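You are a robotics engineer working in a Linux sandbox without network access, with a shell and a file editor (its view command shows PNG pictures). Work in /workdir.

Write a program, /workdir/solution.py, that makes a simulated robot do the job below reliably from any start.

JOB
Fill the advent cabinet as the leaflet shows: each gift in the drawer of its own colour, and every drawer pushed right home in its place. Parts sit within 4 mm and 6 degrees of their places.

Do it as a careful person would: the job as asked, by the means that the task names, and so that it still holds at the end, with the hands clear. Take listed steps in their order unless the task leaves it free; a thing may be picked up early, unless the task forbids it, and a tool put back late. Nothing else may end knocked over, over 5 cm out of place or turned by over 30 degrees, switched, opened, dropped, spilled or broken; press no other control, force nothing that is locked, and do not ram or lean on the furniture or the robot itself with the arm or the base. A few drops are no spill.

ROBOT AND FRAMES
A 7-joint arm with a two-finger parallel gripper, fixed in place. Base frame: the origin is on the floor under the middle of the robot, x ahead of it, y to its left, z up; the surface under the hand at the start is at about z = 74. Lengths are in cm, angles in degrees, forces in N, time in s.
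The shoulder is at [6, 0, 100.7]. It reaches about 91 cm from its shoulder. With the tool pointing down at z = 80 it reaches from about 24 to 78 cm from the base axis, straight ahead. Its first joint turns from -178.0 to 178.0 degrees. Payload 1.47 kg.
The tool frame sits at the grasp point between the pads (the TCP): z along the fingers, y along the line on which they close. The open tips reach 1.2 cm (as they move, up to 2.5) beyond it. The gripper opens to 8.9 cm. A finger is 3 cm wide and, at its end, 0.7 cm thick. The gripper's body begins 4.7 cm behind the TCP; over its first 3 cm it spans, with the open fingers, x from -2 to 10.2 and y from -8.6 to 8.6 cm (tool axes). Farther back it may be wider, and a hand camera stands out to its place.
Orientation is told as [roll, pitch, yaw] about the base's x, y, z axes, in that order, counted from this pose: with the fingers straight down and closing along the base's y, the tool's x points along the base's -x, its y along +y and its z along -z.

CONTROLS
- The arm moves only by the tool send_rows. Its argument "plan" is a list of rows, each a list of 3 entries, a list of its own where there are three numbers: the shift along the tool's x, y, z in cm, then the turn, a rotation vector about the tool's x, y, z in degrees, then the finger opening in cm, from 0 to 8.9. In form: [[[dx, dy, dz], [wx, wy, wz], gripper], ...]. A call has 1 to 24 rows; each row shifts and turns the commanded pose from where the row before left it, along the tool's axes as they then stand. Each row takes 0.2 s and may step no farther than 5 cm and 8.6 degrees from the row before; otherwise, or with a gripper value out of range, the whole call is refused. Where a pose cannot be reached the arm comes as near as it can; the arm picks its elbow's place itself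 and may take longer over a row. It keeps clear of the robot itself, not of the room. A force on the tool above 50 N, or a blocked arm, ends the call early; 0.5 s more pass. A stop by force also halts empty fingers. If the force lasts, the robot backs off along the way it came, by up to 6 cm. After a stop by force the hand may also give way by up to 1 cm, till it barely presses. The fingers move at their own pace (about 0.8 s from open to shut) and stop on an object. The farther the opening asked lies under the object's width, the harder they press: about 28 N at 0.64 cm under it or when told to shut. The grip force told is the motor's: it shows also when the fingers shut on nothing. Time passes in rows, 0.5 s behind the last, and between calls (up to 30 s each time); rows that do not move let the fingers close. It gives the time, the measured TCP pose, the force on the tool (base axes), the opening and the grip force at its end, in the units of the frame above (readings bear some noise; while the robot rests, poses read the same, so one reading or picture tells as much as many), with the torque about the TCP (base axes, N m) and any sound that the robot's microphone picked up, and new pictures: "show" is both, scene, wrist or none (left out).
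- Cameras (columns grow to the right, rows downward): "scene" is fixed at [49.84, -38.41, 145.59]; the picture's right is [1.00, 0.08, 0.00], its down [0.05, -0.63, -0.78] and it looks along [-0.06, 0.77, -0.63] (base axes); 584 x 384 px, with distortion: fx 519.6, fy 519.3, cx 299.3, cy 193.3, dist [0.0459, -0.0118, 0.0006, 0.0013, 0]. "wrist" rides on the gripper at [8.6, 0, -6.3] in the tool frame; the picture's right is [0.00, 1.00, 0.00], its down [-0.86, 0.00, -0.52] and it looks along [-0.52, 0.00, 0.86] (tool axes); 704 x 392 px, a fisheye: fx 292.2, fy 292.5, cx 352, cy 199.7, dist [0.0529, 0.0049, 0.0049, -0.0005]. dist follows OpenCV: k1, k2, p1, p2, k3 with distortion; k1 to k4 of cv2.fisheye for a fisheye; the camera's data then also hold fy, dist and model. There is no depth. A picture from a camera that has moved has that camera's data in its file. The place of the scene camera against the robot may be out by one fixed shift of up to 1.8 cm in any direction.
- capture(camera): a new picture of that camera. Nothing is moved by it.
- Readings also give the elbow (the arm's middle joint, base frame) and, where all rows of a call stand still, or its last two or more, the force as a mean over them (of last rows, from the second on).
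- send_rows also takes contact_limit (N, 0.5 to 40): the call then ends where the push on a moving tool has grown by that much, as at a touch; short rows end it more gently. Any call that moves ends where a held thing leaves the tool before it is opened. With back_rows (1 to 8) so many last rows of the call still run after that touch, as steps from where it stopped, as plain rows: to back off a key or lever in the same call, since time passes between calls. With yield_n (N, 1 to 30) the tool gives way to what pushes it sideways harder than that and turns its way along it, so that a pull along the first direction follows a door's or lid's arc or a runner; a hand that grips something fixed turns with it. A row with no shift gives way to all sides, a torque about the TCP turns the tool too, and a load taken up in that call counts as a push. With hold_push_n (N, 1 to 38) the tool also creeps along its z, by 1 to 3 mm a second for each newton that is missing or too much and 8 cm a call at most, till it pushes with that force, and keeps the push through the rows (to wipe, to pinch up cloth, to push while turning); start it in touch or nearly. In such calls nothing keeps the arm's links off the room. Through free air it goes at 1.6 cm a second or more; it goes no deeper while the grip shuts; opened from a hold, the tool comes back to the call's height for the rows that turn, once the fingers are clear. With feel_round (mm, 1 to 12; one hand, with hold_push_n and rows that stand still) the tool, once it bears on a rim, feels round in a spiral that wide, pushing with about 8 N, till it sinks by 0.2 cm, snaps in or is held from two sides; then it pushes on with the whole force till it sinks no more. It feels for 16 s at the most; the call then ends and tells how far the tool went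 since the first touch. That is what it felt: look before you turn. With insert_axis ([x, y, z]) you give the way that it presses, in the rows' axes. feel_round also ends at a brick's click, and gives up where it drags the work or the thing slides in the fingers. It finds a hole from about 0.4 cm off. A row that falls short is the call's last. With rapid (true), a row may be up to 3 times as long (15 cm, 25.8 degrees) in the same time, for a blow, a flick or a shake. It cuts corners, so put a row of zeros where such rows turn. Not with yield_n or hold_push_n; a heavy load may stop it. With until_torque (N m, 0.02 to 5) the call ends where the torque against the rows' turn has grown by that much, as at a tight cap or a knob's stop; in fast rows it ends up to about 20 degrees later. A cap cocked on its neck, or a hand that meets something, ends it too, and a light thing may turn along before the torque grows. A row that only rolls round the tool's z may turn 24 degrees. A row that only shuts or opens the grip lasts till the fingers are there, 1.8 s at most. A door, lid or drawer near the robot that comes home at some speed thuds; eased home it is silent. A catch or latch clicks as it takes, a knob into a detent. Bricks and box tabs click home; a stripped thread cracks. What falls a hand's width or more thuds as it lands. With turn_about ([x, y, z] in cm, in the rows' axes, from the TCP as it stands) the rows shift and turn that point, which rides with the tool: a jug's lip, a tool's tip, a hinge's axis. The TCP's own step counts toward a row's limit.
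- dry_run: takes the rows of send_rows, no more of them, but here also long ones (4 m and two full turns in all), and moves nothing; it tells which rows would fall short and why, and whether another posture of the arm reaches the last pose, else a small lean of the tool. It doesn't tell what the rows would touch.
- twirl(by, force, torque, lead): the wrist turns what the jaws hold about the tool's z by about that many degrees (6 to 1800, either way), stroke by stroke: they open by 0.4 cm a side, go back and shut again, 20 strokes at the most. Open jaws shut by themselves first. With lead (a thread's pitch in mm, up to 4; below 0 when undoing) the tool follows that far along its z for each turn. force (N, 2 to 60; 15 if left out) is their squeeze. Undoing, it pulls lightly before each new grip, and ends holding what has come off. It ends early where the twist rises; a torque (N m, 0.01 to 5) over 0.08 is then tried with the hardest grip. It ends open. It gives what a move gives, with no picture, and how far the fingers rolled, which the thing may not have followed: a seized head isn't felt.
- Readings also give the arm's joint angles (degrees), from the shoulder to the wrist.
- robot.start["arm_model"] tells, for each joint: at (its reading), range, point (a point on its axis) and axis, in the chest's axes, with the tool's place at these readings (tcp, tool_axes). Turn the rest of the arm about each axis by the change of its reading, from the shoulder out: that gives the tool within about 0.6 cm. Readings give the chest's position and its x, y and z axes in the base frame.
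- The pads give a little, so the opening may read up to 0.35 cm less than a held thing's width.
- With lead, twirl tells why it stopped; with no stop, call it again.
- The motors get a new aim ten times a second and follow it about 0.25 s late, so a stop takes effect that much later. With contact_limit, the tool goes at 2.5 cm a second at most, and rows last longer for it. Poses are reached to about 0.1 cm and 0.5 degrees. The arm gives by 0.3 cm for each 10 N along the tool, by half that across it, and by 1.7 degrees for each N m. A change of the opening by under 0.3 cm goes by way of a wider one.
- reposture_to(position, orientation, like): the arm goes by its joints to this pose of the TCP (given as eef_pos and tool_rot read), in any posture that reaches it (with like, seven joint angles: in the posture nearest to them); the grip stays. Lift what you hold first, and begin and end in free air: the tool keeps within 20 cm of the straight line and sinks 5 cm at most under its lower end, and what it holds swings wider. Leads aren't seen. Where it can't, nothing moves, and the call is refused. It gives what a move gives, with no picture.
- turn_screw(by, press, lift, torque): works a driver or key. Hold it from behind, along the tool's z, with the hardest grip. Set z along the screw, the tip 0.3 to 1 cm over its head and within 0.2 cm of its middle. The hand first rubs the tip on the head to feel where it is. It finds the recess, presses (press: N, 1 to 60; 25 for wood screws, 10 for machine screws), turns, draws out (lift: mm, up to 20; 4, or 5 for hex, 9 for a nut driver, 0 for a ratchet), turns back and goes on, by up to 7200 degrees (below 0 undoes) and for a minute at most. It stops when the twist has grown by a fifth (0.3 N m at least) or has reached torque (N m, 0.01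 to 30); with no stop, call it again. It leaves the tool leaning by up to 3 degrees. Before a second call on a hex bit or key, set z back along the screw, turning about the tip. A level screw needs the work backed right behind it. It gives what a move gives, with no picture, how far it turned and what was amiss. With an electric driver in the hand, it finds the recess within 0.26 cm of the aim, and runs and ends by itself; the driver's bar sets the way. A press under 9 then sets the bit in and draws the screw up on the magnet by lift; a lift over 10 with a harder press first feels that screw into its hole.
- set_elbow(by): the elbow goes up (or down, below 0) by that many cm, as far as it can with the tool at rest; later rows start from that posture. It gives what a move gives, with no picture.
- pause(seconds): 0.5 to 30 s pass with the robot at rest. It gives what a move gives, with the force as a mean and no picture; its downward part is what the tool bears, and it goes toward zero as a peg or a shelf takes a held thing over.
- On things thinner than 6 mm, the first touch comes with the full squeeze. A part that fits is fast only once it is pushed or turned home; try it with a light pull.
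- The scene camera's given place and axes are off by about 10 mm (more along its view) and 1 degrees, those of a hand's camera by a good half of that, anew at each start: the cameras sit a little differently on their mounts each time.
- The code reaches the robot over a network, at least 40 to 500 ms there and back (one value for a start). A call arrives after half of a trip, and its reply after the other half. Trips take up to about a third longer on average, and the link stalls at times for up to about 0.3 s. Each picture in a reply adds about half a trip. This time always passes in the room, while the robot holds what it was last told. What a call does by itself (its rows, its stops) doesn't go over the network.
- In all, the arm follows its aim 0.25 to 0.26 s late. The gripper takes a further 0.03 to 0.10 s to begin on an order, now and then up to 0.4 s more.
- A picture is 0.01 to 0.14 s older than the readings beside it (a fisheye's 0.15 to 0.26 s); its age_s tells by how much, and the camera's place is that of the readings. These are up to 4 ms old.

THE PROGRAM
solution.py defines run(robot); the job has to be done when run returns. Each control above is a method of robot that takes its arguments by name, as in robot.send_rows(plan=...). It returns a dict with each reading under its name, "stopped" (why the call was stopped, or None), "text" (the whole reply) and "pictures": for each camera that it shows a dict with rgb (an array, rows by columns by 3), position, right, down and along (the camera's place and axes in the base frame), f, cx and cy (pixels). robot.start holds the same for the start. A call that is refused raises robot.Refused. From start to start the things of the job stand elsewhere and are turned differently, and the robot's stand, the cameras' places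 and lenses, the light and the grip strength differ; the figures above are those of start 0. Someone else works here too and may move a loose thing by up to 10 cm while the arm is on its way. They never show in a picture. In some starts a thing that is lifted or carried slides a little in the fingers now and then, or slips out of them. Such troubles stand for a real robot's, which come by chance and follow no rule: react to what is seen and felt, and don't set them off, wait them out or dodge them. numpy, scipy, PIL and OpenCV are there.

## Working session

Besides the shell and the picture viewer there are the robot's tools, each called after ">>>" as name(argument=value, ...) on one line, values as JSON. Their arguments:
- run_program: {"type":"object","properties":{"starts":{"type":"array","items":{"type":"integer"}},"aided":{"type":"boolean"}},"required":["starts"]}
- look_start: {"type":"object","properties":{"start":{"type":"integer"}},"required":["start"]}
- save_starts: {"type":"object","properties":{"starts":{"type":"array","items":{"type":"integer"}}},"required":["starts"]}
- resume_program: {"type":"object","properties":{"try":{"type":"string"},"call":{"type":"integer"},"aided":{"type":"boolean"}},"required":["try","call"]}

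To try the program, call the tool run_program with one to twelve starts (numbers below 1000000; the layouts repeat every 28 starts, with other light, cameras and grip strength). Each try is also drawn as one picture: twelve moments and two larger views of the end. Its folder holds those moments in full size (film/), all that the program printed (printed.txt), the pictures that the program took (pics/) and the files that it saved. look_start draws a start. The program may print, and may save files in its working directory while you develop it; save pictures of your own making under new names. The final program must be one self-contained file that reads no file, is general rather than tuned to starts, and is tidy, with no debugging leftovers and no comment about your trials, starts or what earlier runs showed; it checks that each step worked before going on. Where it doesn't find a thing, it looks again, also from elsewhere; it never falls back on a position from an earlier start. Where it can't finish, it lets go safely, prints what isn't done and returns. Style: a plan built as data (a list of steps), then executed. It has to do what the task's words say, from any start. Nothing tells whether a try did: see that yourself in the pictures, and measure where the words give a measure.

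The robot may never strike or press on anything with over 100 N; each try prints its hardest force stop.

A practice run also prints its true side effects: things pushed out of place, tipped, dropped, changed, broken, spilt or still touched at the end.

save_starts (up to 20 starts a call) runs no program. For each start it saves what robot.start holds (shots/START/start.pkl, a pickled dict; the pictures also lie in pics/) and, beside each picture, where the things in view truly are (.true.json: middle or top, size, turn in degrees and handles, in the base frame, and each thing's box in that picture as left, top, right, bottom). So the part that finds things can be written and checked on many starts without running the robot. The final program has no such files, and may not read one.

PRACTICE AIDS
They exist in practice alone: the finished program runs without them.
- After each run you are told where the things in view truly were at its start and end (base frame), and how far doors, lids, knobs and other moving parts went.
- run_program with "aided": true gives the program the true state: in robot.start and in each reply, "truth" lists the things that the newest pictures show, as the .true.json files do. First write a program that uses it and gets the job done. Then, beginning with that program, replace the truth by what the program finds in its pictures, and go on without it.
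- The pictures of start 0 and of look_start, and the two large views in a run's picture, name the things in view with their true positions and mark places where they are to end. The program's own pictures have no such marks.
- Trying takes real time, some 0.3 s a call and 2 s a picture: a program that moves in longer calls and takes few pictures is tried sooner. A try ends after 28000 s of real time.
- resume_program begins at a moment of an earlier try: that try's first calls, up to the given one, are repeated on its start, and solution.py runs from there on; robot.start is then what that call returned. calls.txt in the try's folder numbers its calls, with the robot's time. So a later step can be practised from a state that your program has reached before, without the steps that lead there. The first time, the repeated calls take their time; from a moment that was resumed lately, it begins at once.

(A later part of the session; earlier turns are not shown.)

View /tmp/v.png

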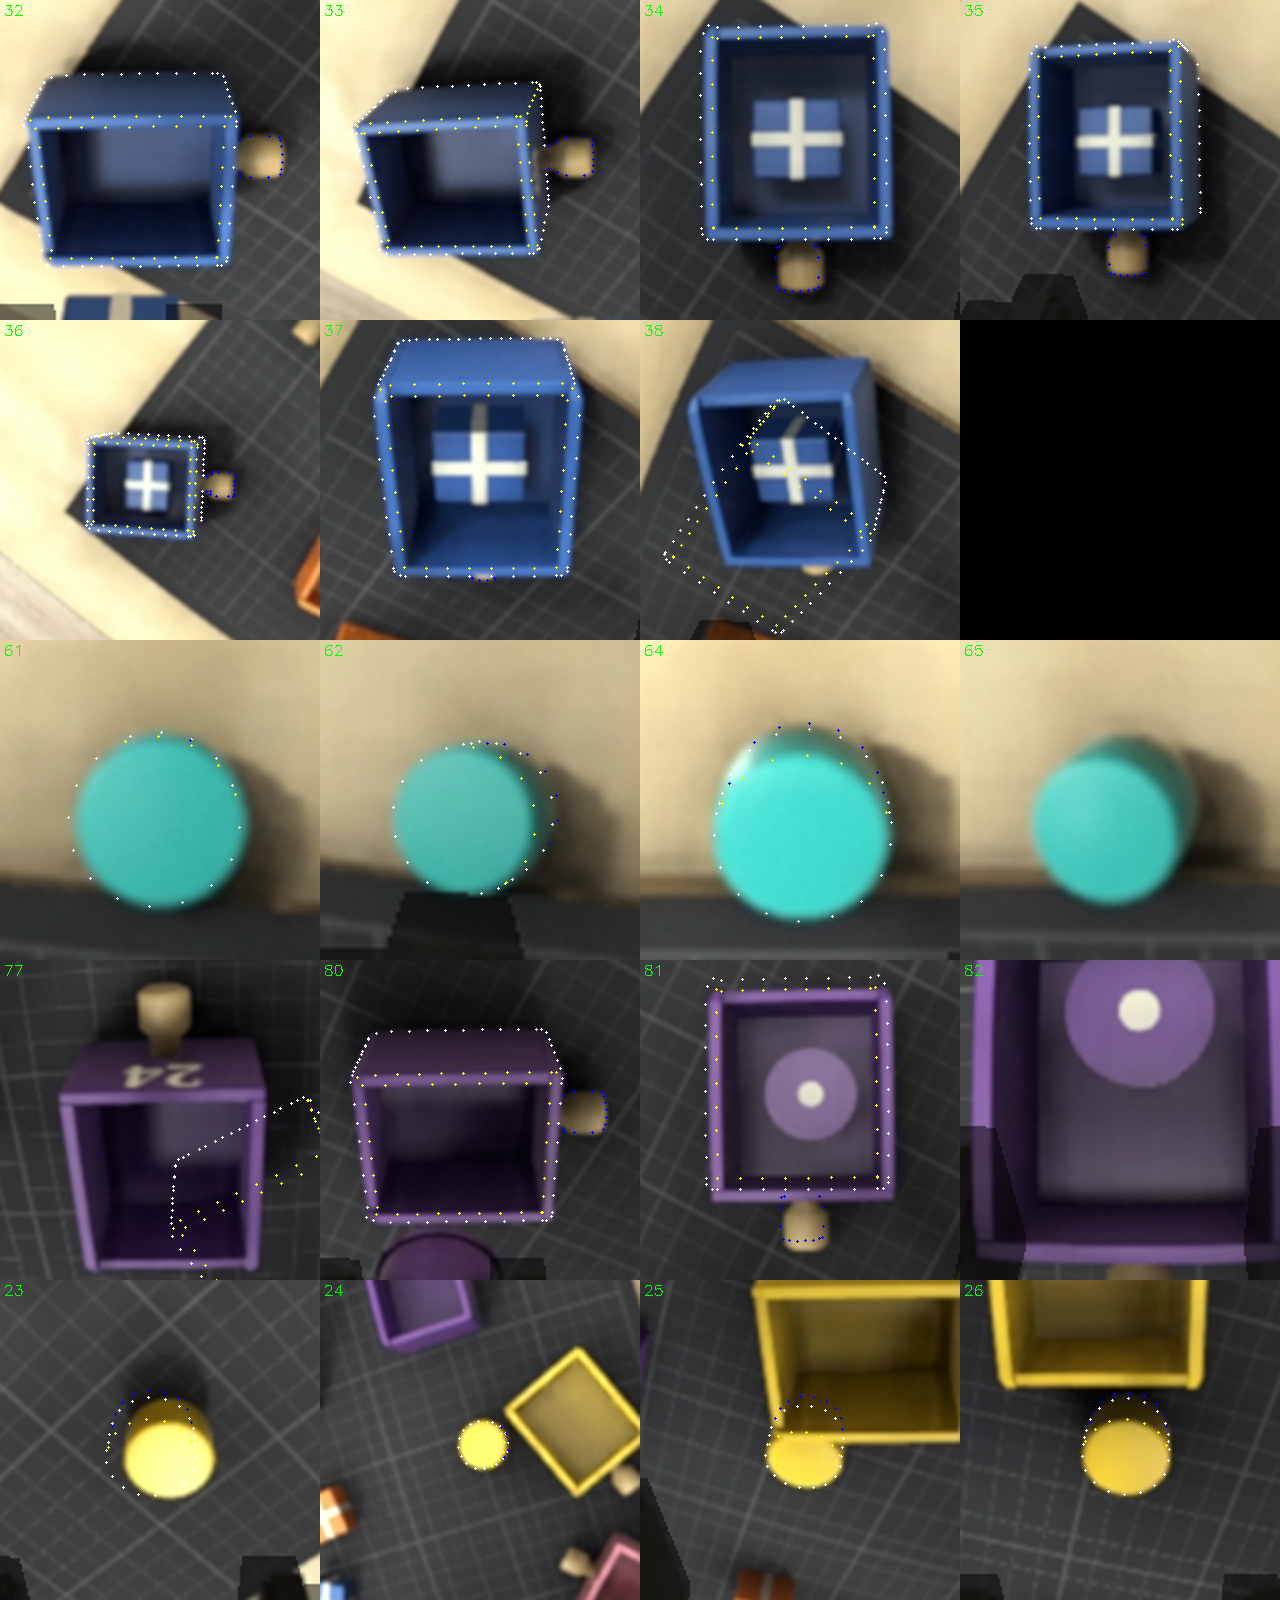

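```bash
cd /workdir && wc -l src/* && cat src/a_geometry.py src/b_kit.py src/b2_hand.py
```

```text
  172 src/a_geometry.py
   31 src/b2_hand.py
  155 src/b_kit.py
  306 src/c_vision.py
  147 src/d_search.py
  187 src/e_arm.py
  107 src/f_world.py
  309 src/g_planner.py
  518 src/h_job.py
 1932 total
"""Fill the advent cabinet: each gift into the drawer of its colour, each drawer home in its cell.

Lengths are in cm and angles in degrees. Poses are 4 x 4 matrices in the base frame.
"""
import itertools
from collections import Counter, namedtuple
from functools import lru_cache

import cv2
import numpy as np
from scipy.spatial import ConvexHull
from scipy.spatial.transform import Rotation

# ---------------------------------------------------------------- poses

X, Y, Z = np.eye(3)
inverse = np.linalg.inv


def unit(v):
    return v / (np.linalg.norm(v, axis=-1, keepdims=True) + 1e-12)


def turn(axis, angle):
    """The rotation matrix about a unit axis."""
    x, y, z = axis
    k = np.array([[0, -z, y], [z, 0, -x], [-y, x, 0]])
    a = np.radians(angle)
    return np.eye(3) + np.sin(a) * k + (1 - np.cos(a)) * k @ k


def rotvec(R):
    return Rotation.from_matrix(R).as_rotvec(degrees=True)


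def from_rotvec(w):
    return turn(unit(np.asarray(w, float)), np.linalg.norm(w))


def align(a, b):
    """The least rotation that takes the unit vector a to b."""
    axis = np.cross(a, b)
    return turn(unit(axis if axis.any() else np.cross(a, (1, 2, 0))), angle_between(a, b))


def angle_between(a, b):
    return np.degrees(np.arccos(np.clip(a @ b, -1, 1)))


def heading(v):
    return np.degrees(np.arctan2(v[1], v[0]))


def wrap(angle):
    return (angle + 180) % 360 - 180


def pose(t=(0, 0, 0), R=np.eye(3)):
    T = np.eye(4)
    T[:3, :3], T[:3, 3] = R, t
    return T


def apply(T, points):
    return np.asarray(points, float) @ T[:3, :3].T + T[:3, 3]


def shifted(T, by):
    return pose(T[:3, 3] + by, T[:3, :3])


def apart(A, B):
    """The distance and the angle between two poses."""
    return np.linalg.norm(A[:3, 3] - B[:3, 3]), np.linalg.norm(rotvec(A[:3, :3].T @ B[:3, :3]))


# ---------------------------------------------------------------- shapes

PAINT = "paint"


class Solid:
    """A convex body. Its finish is PAINT where it has the colour of the part that it belongs to."""

    def __init__(self, corners, finish=None):
        self.corners, self.finish, self.painted = np.array(corners, float), finish, finish == PAINT
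        planes = ConvexHull(self.corners).equations
        self.planes = planes[np.unique(planes.round(4) + 0.0, axis=0, return_index=True)[1]]

    def distance(self, points):
        """At most the distance of points from the body; below zero inside."""
        return (points @ self.planes[:, :3].T + self.planes[:, 3]).max(-1)

    def entry(self, origin, points):
        """The fraction of the way from origin to each point at which the ray enters; inf if never."""
        slope = (points - origin) @ self.planes[:, :3].T + 1e-12
        at = -(self.planes[:, :3] @ origin + self.planes[:, 3]) / slope
        enter = np.where(slope < 0, at, -np.inf).max(1)
        leave = np.where(slope > 0, at, np.inf).min(1)
        return np.where((enter < leave) & (leave > 0), enter, np.inf)

    def edges(self, spacing):
        """Points along the edges, as rows of: place, direction, the normals of the two faces."""
        on = np.abs(self.corners @ self.planes[:, :3].T + self.planes[:, 3]) < 1e-4
        rows = []
        for i, j in itertools.combinations(range(len(self.planes)), 2):
            ends = self.corners[on[:, i] & on[:, j]]
            if len(ends) == 2:
                along = ends[1] - ends[0]
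                n = max(1, round(np.linalg.norm(along) / spacing))
                rows += [[ends[0] + along * (k + 0.5) / n, unit(along), self.planes[i, :3], self.planes[j, :3]]
                         for k in range(n)]
        return np.array(rows)


def box(x, y, z, finish=None):
    return Solid(list(itertools.product(x, y, z)), finish)


def cylinder(diameter, span, finish=None, axis=Z, centre=(0, 0, 0)):
    ring = [turn(Z, a) @ X * diameter * 0.505 for a in np.arange(0, 360, 22.5)]
    return Solid([align(Z, axis) @ (p + Z * h) + centre for p in ring for h in span], finish)


class Shape:
    """Solids joined into one body, with points on those edges that can show in a picture.

    Edges within the solid called recess border on hollows, which look darker than their frame.
    """

    def __init__(self, solids, spacing, recess=None):
        self.solids = solids
        self.painted = any(s.painted for s in solids)
        self.corners = np.vstack([s.corners for s in solids])
        self.painted_corners = np.array([c for s in solids if s.painted for c in s.corners])
        self.planes = np.vstack([s.planes for s in solids])
        self.firsts = np.cumsum([0] + [len(s.planes) for s in solids[:-1]])
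        self.hull = Solid(self.corners)
        self.outline = np.vstack([self.corners, self.hull.edges(2.0)[:, 0]])
        self.low, self.high = self.corners.min(0), self.corners.max(0)
        self.radius = np.linalg.norm(self.corners, axis=1).max()
        edges, painted = [], []
        for solid in solids:
            e = solid.edges(spacing)
            buried = np.zeros(len(e), bool)
            for side in (e[:, 2] - e[:, 3], e[:, 3] - e[:, 2]):
                buried |= self.distance(e[:, 0] + 0.02 * unit(side)) < 0
            edges.append(e[~buried])
            painted += [solid.painted] * (~buried).sum()
        self.edges, self.edge_painted = np.vstack(edges), np.array(painted)
        self.points = np.vstack([self.corners, self.edges[:, 0]])
        self.edge_recessed = recess.distance(self.edges[:, 0]) < 0 if recess else np.zeros(len(painted), bool)

    def distance(self, points):
        heights = points @ self.planes[:, :3].T + self.planes[:, 3]
        return np.maximum.reduceat(heights, self.firsts, axis=1).min(1)

    def entries(self, origin, points):
        return np.array([s.entry(origin, points) for s in self.solids])


def is_near(first, second, margin):
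    """Whether two things cut into each other or leave less than about this gap."""
    if np.linalg.norm(first.place - second.place) < first.shape.radius + second.shape.radius + margin:
        for a, b in ((first, second), (second, first)):
            points = apply(inverse(a.pose) @ b.pose, b.shape.points)
            points = points[((points > a.shape.low - margin) & (points < a.shape.high + margin)).all(1)]
            if len(points) and a.shape.distance(points).min() < margin:
                return True
    return False


# ---------------------------------------------------------------- the kit and its surroundings

TABLE_Z = 74.0
BOARD_SIZE = (62.0, 30.0, 0.9)
BOARD_Z = TABLE_Z + BOARD_SIZE[2]

# A drawer's origin is the middle of its box; its knob points along -y.
DRAWER_SIZE = np.array([4.8, 5.6, 3.6])
DRAWER_WALL, DRAWER_FLOOR = 0.3, 0.4
KNOB_LENGTH, KNOB_DIAMETER, KNOB_Z = 1.8, 1.3, -0.7

# The cabinet's origin is under the middle of its front; y points into the cells.
CELL_PITCH = (5.34, 4.25)
PANEL, OUTER_PANEL = 0.3, 0.4
PLINTH = (23.4, 7.9, 3.0)
PLINTH_LIP = 0.15
LOW_FLOOR = 3.55
BODY_HALF_WIDTH = 2 * CELL_PITCH[0] - PANEL / 2 + OUTER_PANEL
BODY_TOP, BODY_DEPTH = 11.9, 6.1
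HOME_DEPTH = 0.15
GABLE_THICKNESS, EAVES, GABLE_TOP = 0.4, 12.65, 17.1


def both(half):
    return -half, half


def drawer_shape():
    w, d, h = DRAWER_SIZE / 2
    t = DRAWER_WALL
    wall = [(w - t, -d), (w, -d), (w, d - 0.4), (w - 0.11, d), (w - t, d)]
    sides = [Solid([(side * x, y, z) for x, y in wall for z in both(h)], PAINT) for side in (-1, 1)]
    return Shape(sides + [box(both(w), (-d, t - d), both(h), PAINT),
                          box(both(w - 0.11), (d - t, d), (-h, h - 0.25), PAINT),
                          box(both(w - t), both(d), (-h, DRAWER_FLOOR - h), PAINT),
                          cylinder(0.8, (d, d + 0.6), "wood", -Y, Z * KNOB_Z),
                          cylinder(KNOB_DIAMETER, (d + 0.6, d + KNOB_LENGTH), "wood", -Y, Z * KNOB_Z)], 0.61)


def cabinet_shape():
    w, deep, high = BODY_HALF_WIDTH, (0, BODY_DEPTH), (PLINTH[2], BODY_TOP)
    shelf = LOW_FLOOR + CELL_PITCH[1]
    uprights = [(-w, OUTER_PANEL - w), (w - OUTER_PANEL, w)] + [np.add(both(PANEL / 2), i * CELL_PITCH[0])
                                                                for i in (-1, 0, 1)]
    shelves = [(PLINTH[2] - 0.01, LOW_FLOOR), (shelf - PANEL, shelf), (BODY_TOP - PANEL, BODY_TOP)]
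    gable = [(-w, BODY_TOP), (w, BODY_TOP), (-w, EAVES), (w, EAVES), (0, GABLE_TOP)]
    solids = [box(both(PLINTH[0] / 2), (-PLINTH_LIP, PLINTH[1] - PLINTH_LIP), (0, PLINTH[2])),
              box(both(w), (BODY_DEPTH - OUTER_PANEL, BODY_DEPTH), high),
              Solid([(x, y, z) for x, z in gable for y in (BODY_DEPTH - GABLE_THICKNESS, BODY_DEPTH)])]
    solids += [box(x, deep, high) for x in uprights] + [box(both(w), deep, z) for z in shelves]
    return Shape(solids, 1.03, box(both(w - 0.2), (-0.05, 1), (LOW_FLOOR - 0.1, BODY_TOP - 0.15)))


DRAWER = drawer_shape()
CABINET = cabinet_shape()
TABLE = Shape([box(both(200), both(200), (-10, 0))], 400)
BOARD = Shape([box(both(BOARD_SIZE[0] / 2), both(BOARD_SIZE[1] / 2), (0, BOARD_SIZE[2]))], 2.0)
LEAFLET = Shape([Solid([(x, y + t, z) for x in both(21) for y, z in ((0, 0.3), (14.8, 25.9)) for t in (0, 0.3)])], 2.0)
REEL = Shape([cylinder(2.6, (0.7, 0.9), PAINT), cylinder(2.2, both(0.7), PAINT), cylinder(2.6, (-0.9, -0.7), PAINT)], 0.4)
POT = Shape([cylinder(2.5, (-0.4, 1.0), PAINT), cylinder(2.4, (-1.0, -0.4), "white")], 0.4)
CUBE = Shape([box(both(1.2), both(1.2), (-0.3, 0.9), PAINT), box(both(1.15), both(1.15), (-0.9, -0.3), "black")], 0.35)
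PARCEL = Shape([box(both(1.25), both(1.1), both(0.9), PAINT), box(both(1.26), both(0.22), both(0.91), "white"),
                box(both(0.22), both(1.11), both(0.91), "white")], 0.35)

# The leaflet's steps in their order: colour, gift, column from the left, row from the bottom.
LEAFLET_STEPS = [("red", REEL, 0, 1), ("green", CUBE, 1, 1), ("yellow", POT, 2, 1), ("blue", PARCEL, 3, 1),
                 ("pink", CUBE, 0, 0), ("teal", POT, 1, 0), ("orange", PARCEL, 2, 0), ("purple", REEL, 3, 0)]

# Each colour's region of (hue, saturation in per cent), after white balance.
PAINTS = {"red": [(-9, 105), (12, 105), (12.5, 55), (14, 36), (5, 38), (-2, 56)],
          "orange": [(12, 105), (29, 105), (29, 55), (25, 42), (14, 40), (12.5, 55)],
          "yellow": [(38, 105), (72, 105), (72, 45), (48, 45), (42, 55), (38, 68)],
          "green": [(76, 105), (138, 105), (138, 24), (76, 28)],
          "teal": [(144, 105), (197, 105), (197, 24), (144, 24)],
          "blue": [(203, 105), (246, 105), (246, 22), (203, 22)],
          "purple": [(250, 105), (315, 105), (315, 17), (250, 17)],
          "pink": [(-35, 80), (-6, 80), (-2, 56), (5, 38), (7, 15), (-35, 15)],
          "wood": [(28, 80), (38, 68), (42, 55), (48, 45), (48, 18), (22, 18), (29, 55)]}
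# Overexposure pales colours and shifts their hues.
GLARING_PAINTS = {**PAINTS,
                  "orange": [(12, 105), (37, 105), (36, 50), (33, 36), (14, 36)],
                  "yellow": [(39, 105), (74, 105), (74, 33), (62, 34), (52, 41), (44, 50), (39, 62)],
                  "purple": [(250, 105), (312, 105), (308, 14), (250, 14)],
                  "pink": [(-48, 80), (-6, 80), (-2, 56), (5, 38), (7, 10), (-52, 8)],
                  "wood": [(36, 50), (44, 50), (52, 41), (62, 34), (70, 14), (30, 14)]}

# The ways a part can lie: which of its axes is up, and the turn after which it looks the same again.
RESTS = {DRAWER: [(Z, 180), (X, 180), (-Y, 180)],
         REEL: [(Z, 1), (Y, 180)],
         POT: [(Z, 1), (Y, 360), (-Z, 1)],
         CUBE: [(Z, 90), (Y, 360), (-Z, 90)],
         PARCEL: [(Z, 180), (Y, 180), (X, 180)]}


class Thing:
    """A shape at a pose. While it has a holder (a drawer, the cabinet or the hand), it moves along with that."""

    def __init__(self, name, shape, colour=None, T=None):
        self.name, self.shape, self.colour = name, shape, colour
        self.holder, self.offset, self.lost_at = None, T, None

    @property
    def pose(self):
        if self.holder is None:
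            return self.offset
        return None if self.holder.pose is None else self.holder.pose @ self.offset

    @pose.setter
    def pose(self, T):
        self.offset = T if self.holder is None else inverse(self.holder.pose) @ T

    @property
    def place(self):
        return self.pose[:3, 3]

    @property
    def tilt(self):
        return angle_between(self.pose[:3, 2], Z)

    @property
    def bottom(self):
        return apply(self.pose, self.shape.corners)[:, 2].min()

    @property
    def is_packed(self):
        return getattr(self.holder, "shape", None) is DRAWER

    def at(self, T, holder=None):
        """A copy at another pose."""
        copy = Thing(self.name, self.shape, self.colour)
        copy.put(T, holder)
        return copy

    def put(self, T, holder=None):
        self.holder = holder
        self.pose = T

    def lose(self):
        """Mark the thing as missing."""
        if self.pose is not None:
            self.lost_at = self.place
        self.put(None)


def standing(shape, place, R, floor):
    """The pose in which a shape, turned by R, stands on a floor."""
    return pose((*place[:2], floor - (shape.corners @ R[2]).min()), R)


def cell(column, row):
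    """The pose of a drawer that is home, in the cabinet's frame."""
    return pose(((column - 1.5) * CELL_PITCH[0], DRAWER_SIZE[1] / 2 + HOME_DEPTH,
                 LOW_FLOOR + row * CELL_PITCH[1] + DRAWER_SIZE[2] / 2))


# ---------------------------------------------------------------- the hand's shape

WIDE_OPEN = 8.9
FINGER_HALF_WIDTH, TIP_LENGTH = 1.5, 0.75
CAMERA_PLACE = np.array([8.6, 0, -6.3])
CAMERA_AXIS = np.array([-0.517, 0, 0.856])


def tip_reach(opening):
    """How far the fingertips stand beyond the TCP: they swing on 5.5 cm links."""
    return np.sqrt(5.5 ** 2 - (opening / 2 - 0.9) ** 2) - 3.0


def finger_solids(opening):
    tip, pad, w = tip_reach(opening), opening / 2, FINGER_HALF_WIDTH
    end = [(0, 0), (0.7, 0), (0.7, TIP_LENGTH), (0, TIP_LENGTH)]
    blade = [(0, TIP_LENGTH), (1.5, TIP_LENGTH), (1.5, 4.2), (0, 4.2)]
    knuckle = [(0, 4.2), (1.6, 3.9), (3.4, 5.4), (3.4, 7.5), (0, 7.5)]
    return [Solid([(x, side * (pad + y), tip - z) for x in both(w) for y, z in outline])
            for side in (-1, 1) for outline in (end, blade, knuckle)]


@lru_cache(None)
def hand_shape(opening):
    """The fingers, the gripper's body with its connector, the camera on its strut, and the wrist."""
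    strut = [(x, y, z) for y in both(2.0) for x, z in ((6.8, -4.6), (10.3, -4.6), (10.3, -9), (6, -17), (3, -17))]
    body = [box(both(2.2), both(6), (-7.8, -4.7)), box(both(3.9), both(6.2), (-17, -7.7)),
            box((-6.8, -3.8), both(2.5), (-15.5, -9.5)), Solid(strut), box(both(5), both(5.5), (-30, -16.9))]
    return Shape(finger_solids(opening) + body, 1.1)
```

```bash
cd /workdir && cat src/c_vision.py
```

```text
# ---------------------------------------------------------------- pictures

def ramp(value, start, width):
    return np.clip((value - start) / width + 0.5, 0, 1)


def lookup(layer, pixels):
    """A picture layer's values at an array of pixel places; zero outside."""
    flat = pixels.reshape(-1, 2).astype(np.float32)
    rows = -(-len(flat) // 1000)
    grid = np.resize(flat, (rows, min(len(flat), 1000), 2))
    values = cv2.remap(layer, grid, None, cv2.INTER_LINEAR).reshape(-1, *layer.shape[2:])
    return values[:len(flat)].reshape(pixels.shape[:-1] + layer.shape[2:])


@lru_cache(None)
def paint_table(colour):
    """A colour's soft regions, without and with glare, over half degrees of hue and half per cents of saturation."""
    layers = np.zeros((2, 202, 722), np.float32)
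    for layer, regions in zip(layers, (PAINTS, GLARING_PAINTS)):
        cv2.fillPoly(layer, [(2 * np.add(regions[colour], (wrapped, 0))).astype(np.int32) for wrapped in (0, 360)], 1)
    return cv2.blur(np.dstack(layers), (7, 15))


class Camera:
    """What is learnt about the hand camera: how it really sits on its mount, and its colour cast."""

    def __init__(self):
        self.mount = self.gain = None

    def balance(self, rgb):
        """Take the dark board in the middle of a picture for neutral grey."""
        middle = rgb[40:270, 100:-100].reshape(-1, 3).astype(float)
        value = middle.max(1)
        dark = middle[(value > 25) & (value < 100) & (middle.min(1) > 0.72 * value)]
        self.gain = dark.mean() / dark.mean(0) if len(dark) > 500 else np.ones(3)


class View:
    """A picture of the hand's fisheye camera, with the hand's pose and opening."""

    def __init__(self, picture, camera, tool, opening):
        self.camera, self.tool, self.opening = camera, tool, opening
        self.focal = np.array([picture["f"], picture["fy"]])
        self.centre = np.array([picture["cx"], picture["cy"]])
        self.dist = np.array(picture["dist"])
        if camera.mount is None:
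            axes = np.array([picture["right"], picture["down"], picture["along"]]).T
            camera.mount = inverse(tool) @ pose(picture["position"], Rotation.from_matrix(axes).as_matrix())
        if camera.gain is None:
            camera.balance(picture["rgb"])
        self.rgb = (picture["rgb"] * camera.gain / 255).astype(np.float32)
        self.hsv = cv2.cvtColor(cv2.GaussianBlur(self.rgb, (0, 0), 0.7), cv2.COLOR_RGB2HSV)
        self.glare = ramp(cv2.GaussianBlur(picture["rgb"], (0, 0), 0.7).max(2).astype(np.float32), 243, 14)
        self.paints = {}
        self.mask_fingers()

    @property
    def pose(self):
        return self.tool @ self.camera.mount

    @property
    def eye(self):
        return self.pose[:3, 3]

    def project(self, points):
        T = self.pose
        local = (points - T[:3, 3]) @ T[:3, :3]
        off = np.hypot(local[..., 0], local[..., 1]) + 1e-9
        angle = np.arctan2(off, local[..., 2])
        bent = angle * (1 + np.polyval([*self.dist[::-1], 0], np.minimum(angle, 1.6) ** 2))
        return local[..., :2] * (bent / off)[..., None] * self.focal + self.centre

    def cover(self, mask, points):
        """Clear the convex outline of the points out of a mask."""
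        cv2.fillConvexPoly(mask, cv2.convexHull(self.project(points).round().astype(np.int32)), 0)

    def mask_fingers(self):
        """Work out the lens's circle without the fingers."""
        mask = np.zeros(self.rgb.shape[:2], np.float32)
        cv2.circle(mask, tuple(self.centre.astype(int).tolist()), int(self.focal[0] * 1.15), 1, -1)
        for solid in finger_solids(self.opening):
            self.cover(mask, apply(self.tool, np.vstack([solid.corners, solid.edges(1.0)[:, 0]])))
        self.clear = cv2.erode(mask, np.ones((7, 7)), borderValue=0)

    def clear_of(self, things):
        mask = self.clear.copy()
        for thing in things:
            self.cover(mask, apply(thing.pose, thing.shape.outline))
        return cv2.erode(mask, np.ones((5, 5)))

    def paint(self, colour):
        """How well each pixel has this colour, from 0 to 1."""
        if colour not in self.paints:
            hue, saturation, value = cv2.split(self.hsv)
            if colour == "black":
                match = ramp(-value, -0.13, 0.1)
            elif colour == "dark":
                match = ramp(-saturation, -0.3, 0.15) * ramp(-value, -0.38, 0.15)
            elif colour == "white":
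                match = ramp(-saturation, -0.2, 0.2) * ramp(value, 0.36, 0.15)
            elif colour == "print":
                lines = ramp(cv2.morphologyEx(value, cv2.MORPH_BLACKHAT, np.ones((7, 7))), 0.12, 0.08)
                match = (5 * cv2.blur(lines, (25, 25))).clip(0, 1) * ramp(cv2.blur(self.paint("white"), (35, 35)), 0.3, 0.3)
            else:
                plain, glaring = cv2.split(cv2.remap(paint_table(colour), 2 * hue, 200 * saturation, cv2.INTER_LINEAR))
                match = (plain + (glaring - plain) * self.glare) * ramp(saturation * value, 0.05, 0.04)
            self.paints[colour] = match
        return self.paints[colour]


# ---------------------------------------------------------------- fitting shapes to edges

OUTLINE, TRIM, CREASES = "outline", "trim", "creases"


def hidden(origin, points, things):
    """Which points are behind one of the things."""
    behind = np.zeros(len(points), bool)
    if len(points):
        middle = points.mean(0)
        spread = np.linalg.norm(points - middle, axis=1).max()
        for other in things:
            reach = np.clip((other.place - origin) @ unit(middle - origin), 0, np.linalg.norm(middle - origin))
            if np.linalg.norm(origin + unit(middle - origin) * reach - other.place) < other.shape.radius + spread:
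                back = inverse(other.pose)
                behind |= other.shape.entries(apply(back, origin), apply(back, points)).min(0) < 0.995
    return behind


def visible_edges(thing, view, others, kind):
    """The edge points that a view should show: place, direction, a one pixel step outward, and if recessed.

    The kind is OUTLINE for the outline of what is painted, TRIM for that of the rest, or CREASES for the edges
    within what is painted. Of an unpainted thing all edges count, but of a recess only its outline.
    """
    shape, eye = thing.shape, view.eye
    origin = apply(inverse(thing.pose), eye)
    point, along, first, second = shape.edges.transpose(1, 0, 2)
    ray = point - origin
    facing = ((ray * first).sum(1) < 0).astype(int) + ((ray * second).sum(1) < 0)
    across = unit(np.cross(ray, along))
    across *= np.sign((across * (first + second)).sum(1) + 1e-9)[:, None]
    keep = (facing > 0) & (np.abs((unit(ray) * along).sum(1)) < 0.97) & ~(shape.edge_recessed & (facing == 2))
    if shape.painted:
        keep &= (shape.edge_painted == (kind != TRIM)) & ((facing == 1) | ((first * second).sum(1) < 0.5))
    keep = np.flatnonzero(keep)
    keep = keep[shape.entries(origin, (point + 0.02 * (first + second))[keep]).min(0) > 0.997]
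    if shape.painted:
        alike = [s.painted == (kind != TRIM) for s in shape.solids]
        outer = (facing[keep] == 1) & np.isinf(shape.entries(origin, (point + 0.04 * across)[keep])[alike].min(0))
        keep = keep[outer != (kind == CREASES)]
    point = apply(thing.pose, point)
    if len(keep):
        keep = keep[lookup(view.clear, view.project(point[keep])) > 0.9]
        keep = keep[~hidden(eye, point[keep], others)]
    step = across * np.linalg.norm(ray, axis=1, keepdims=True) / view.focal[0]
    R = thing.pose[:3, :3]
    return point[keep], along[keep] @ R.T, step[keep] @ R.T, shape.edge_recessed[keep]


def find_edges(thing, view, others, reach, kind=OUTLINE):
    """Search across the expected edges. Gives the points, their steps, the offsets found and their weights."""
    point, along, step, recessed = visible_edges(thing, view, others, kind)
    if not len(point):
        return point, step, np.zeros(0), np.zeros(0)
    pixel = view.project(point)
    across = view.project(point + step) - pixel
    beside = 1.5 * unit(view.project(point + 0.05 * along) - pixel)
    offsets = np.arange(-reach - 2.5, reach + 2.6, 0.5)
    lines = pixel[:, None] + across[:, None] * offsets[:, None]
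    lines = np.array([lines + k * beside[:, None] for k in (-1, 0, 1)])
    rgb = lookup(view.rgb, lines).mean(0)
    slope = np.linalg.norm(rgb[:, 2:] - rgb[:, :-2], axis=2)
    before, here, after = slope[:, 3:-5], slope[:, 4:-4], slope[:, 5:-3]
    grey = rgb.mean(2)
    weight = (here >= before) * (here > after) * np.clip(here / (grey[:, 5:-5] + 0.15) / 0.08 - 0.15, 0, 1)
    weight[recessed] *= (grey[:, 4:-6] > grey[:, 6:-4])[recessed]
    if thing.colour and kind == OUTLINE and not thing.is_packed:
        strength = lookup(view.paint(thing.colour), lines).mean(0) * np.ptp(rgb, axis=2)
        inside, outside = strength[:, :-10], strength[:, 10:]
        weight = weight * np.clip((inside - outside) / (inside + outside + 0.02), 0, 1) ** 2
    offsets = offsets[5:-5]
    rows = np.arange(len(point))
    best = (weight * here ** 0.3 * np.exp(-(offsets / reach) ** 2)).argmax(1)
    a, b, c = before[rows, best], here[rows, best], after[rows, best]
    found = offsets[best] + np.clip(0.25 * (c - a) / (2 * b - a - c + 1e-9), -0.5, 0.5)
    return point, step, found, weight[rows, best]


ANY_WAY = np.eye(6)
FLAT = ANY_WAY[:, [0, 1, 5]]


def moved(T, twist):
    """The pose shifted by twist[:3] and turned about its origin by twist[3:] (radians)."""
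    return pose(T[:3, 3] + twist[:3], from_rotvec(np.degrees(twist[3:])) @ T[:3, :3])


def fit(things, views, others, reaches, freedoms=None, camera=None):
    """Move things till their edges lie on those in the views; with a camera, correct its mount too.

    A thing's freedom is a matrix whose columns are the twists that it may make.
    """
    freedoms = freedoms or [ANY_WAY] * len(things)
    starts = np.cumsum([0] + [f.shape[1] for f in freedoms])
    size = starts[-1] + (6 if camera else 0)
    damping = [np.diag(f.T @ np.diag([1, 1, 1, 10, 10, 10]) @ f) for f in freedoms]
    damping = np.diag(np.concatenate(damping + ([[3, 3, 3, 1e4, 1e4, 1e4]] if camera else [])))
    for reach in reaches:
        blocks, offsets, weights = [], [], []
        for (i, thing), view in itertools.product(enumerate(things), views):
            rest = [t for t in (*things, *others) if t.name != thing.name]
            point, step, found, weight = find_edges(thing, view, rest, reach)
            pull = step / (step ** 2).sum(1, keepdims=True)
            block = np.zeros((len(point), size))
            block[:, starts[i]:starts[i + 1]] = np.hstack([pull, np.cross(point - thing.place, pull)]) @ freedoms[i]
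            if camera:
                R, eye = view.pose[:3, :3], view.eye
                block[:, -6:] = -np.hstack([pull @ R, np.cross(point - eye, pull) @ R])
            blocks.append(block)
            offsets.append(found)
            weights.append(weight)
        A, b, weight = np.vstack(blocks), np.concatenate(offsets), np.concatenate(weights)
        change = np.zeros(size)
        for scale in np.maximum(0.7, reach * np.array([1, 0.5, 0.25, 0.25])):
            w = weight / (1 + ((A @ change - b) / scale) ** 2)
            change = np.linalg.solve(A.T @ (A * w[:, None]) + damping, A.T @ (w * b))
        for i, thing in enumerate(things):
            thing.pose = moved(thing.pose, freedoms[i] @ change[starts[i]:starts[i + 1]])
        if camera:
            camera.mount = camera.mount @ moved(np.eye(4), change[-6:])


def edges_shown(thing, views, others, kind, tolerance=1.2):
    """For each of a thing's expected edge points, how well the views show it in its place."""
    rest = [t for t in others if t.name != thing.name]
    found, weight = np.hstack([find_edges(thing, view, rest, 2.5, kind)[2:] for view in views])
    return np.sqrt(weight) * np.exp(-0.5 * (found / tolerance) ** 2)


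def edge_support(thing, views, others, kind=OUTLINE, tolerance=1.2):
    """The share of a thing's expected edges that the views show in their place."""
    shown = edges_shown(thing, views, others, kind, tolerance)
    return shown.sum() / (len(shown) + 5)


# ---------------------------------------------------------------- comparing silhouettes with colours

DISC = np.array([(x, y, 0) for x in np.linspace(-1, 1, 23) for y in np.linspace(-1, 1, 23) if x * x + y * y <= 1])

Overlap = namedtuple("Overlap", "cover trim stray seen")


def silhouette(part, view, others, size=1.15):
    """Points on a disc over a part, as a view sees it: which meet the part, which its paint, and which count."""
    shape, back = part.shape, inverse(part.pose)
    others = [t for t in others if t.name != part.name]
    points = part.place + size * shape.radius * DISC @ align(Z, unit(part.place - view.eye)).T
    entries = shape.entries(apply(back, view.eye), apply(back, points))
    hit = np.isfinite(entries.min(0))
    painted = hit & np.array([s.painted for s in shape.solids])[entries.argmin(0)]
    rays = points - view.eye
    free = lookup(view.clear, view.project(points)) > 0.9
    free &= ~hidden(view.eye, view.eye + rays * np.where(hit, entries.min(0), 1)[:, None], others)
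    free &= painted | ~hidden(view.eye, view.eye + 1.5 * rays, [t for t in others if t.colour == part.colour])
    return points, hit, painted, free


def overlap(part, views, others):
    """Compare a part's expected silhouette with its colour in the views.

    Gives the overlap over the union; how much of its knob, base or ribbon has the colour of that, less a half,
    and how much the part's own instead; and the number of views' worth seen.
    """
    common = union = trim = stray = trim_area = seen = 0
    for view in views:
        points, hit, painted, free = silhouette(part, view, others)
        pixels = view.project(points)
        paint = lookup(view.paint(part.colour), pixels)
        weight = (30 / np.linalg.norm(part.place - view.eye)) ** 2
        common += weight * (paint * painted)[free].sum()
        union += weight * np.maximum(paint * (painted | ~hit | (part.shape is not PARCEL)), painted)[free].sum()
        seen += (painted & free).sum() / max(1, painted.sum())
        trimmed = free & hit & ~painted
        if trimmed.any():
            trim += weight * (lookup(view.paint(part.shape.solids[-1].finish), pixels[trimmed]) - 0.5).sum()
            stray += weight * paint[trimmed].sum()
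            trim_area += weight * trimmed.sum()
    return Overlap(common / (union + 1), trim / (trim_area + 10), stray / (trim_area + 10), seen)


def centre_on_colour(part, views, others):
    """Shift a part over the table till its silhouette has the same middle as the patch of its colour."""
    for _ in range(3):
        shift, total = np.zeros(3), 0.1
        for view in views:
            points, _, painted, free = silhouette(part, view, others, 1.3)
            shown, expected = lookup(view.paint(part.colour), view.project(points)) * free, painted & free
            if shown.sum() > 5 and expected.sum() > 5:
                step, ray = shown @ points / shown.sum() - points[expected].mean(0), unit(part.place - view.eye)
                weight = expected.sum() * ray[2] ** 2 / np.linalg.norm(part.place - view.eye) ** 2
                shift, total = shift + 100 * weight * (step - ray * step[2] / ray[2]), total + 100 * weight
        part.pose = shifted(part.pose, shift / total)
```

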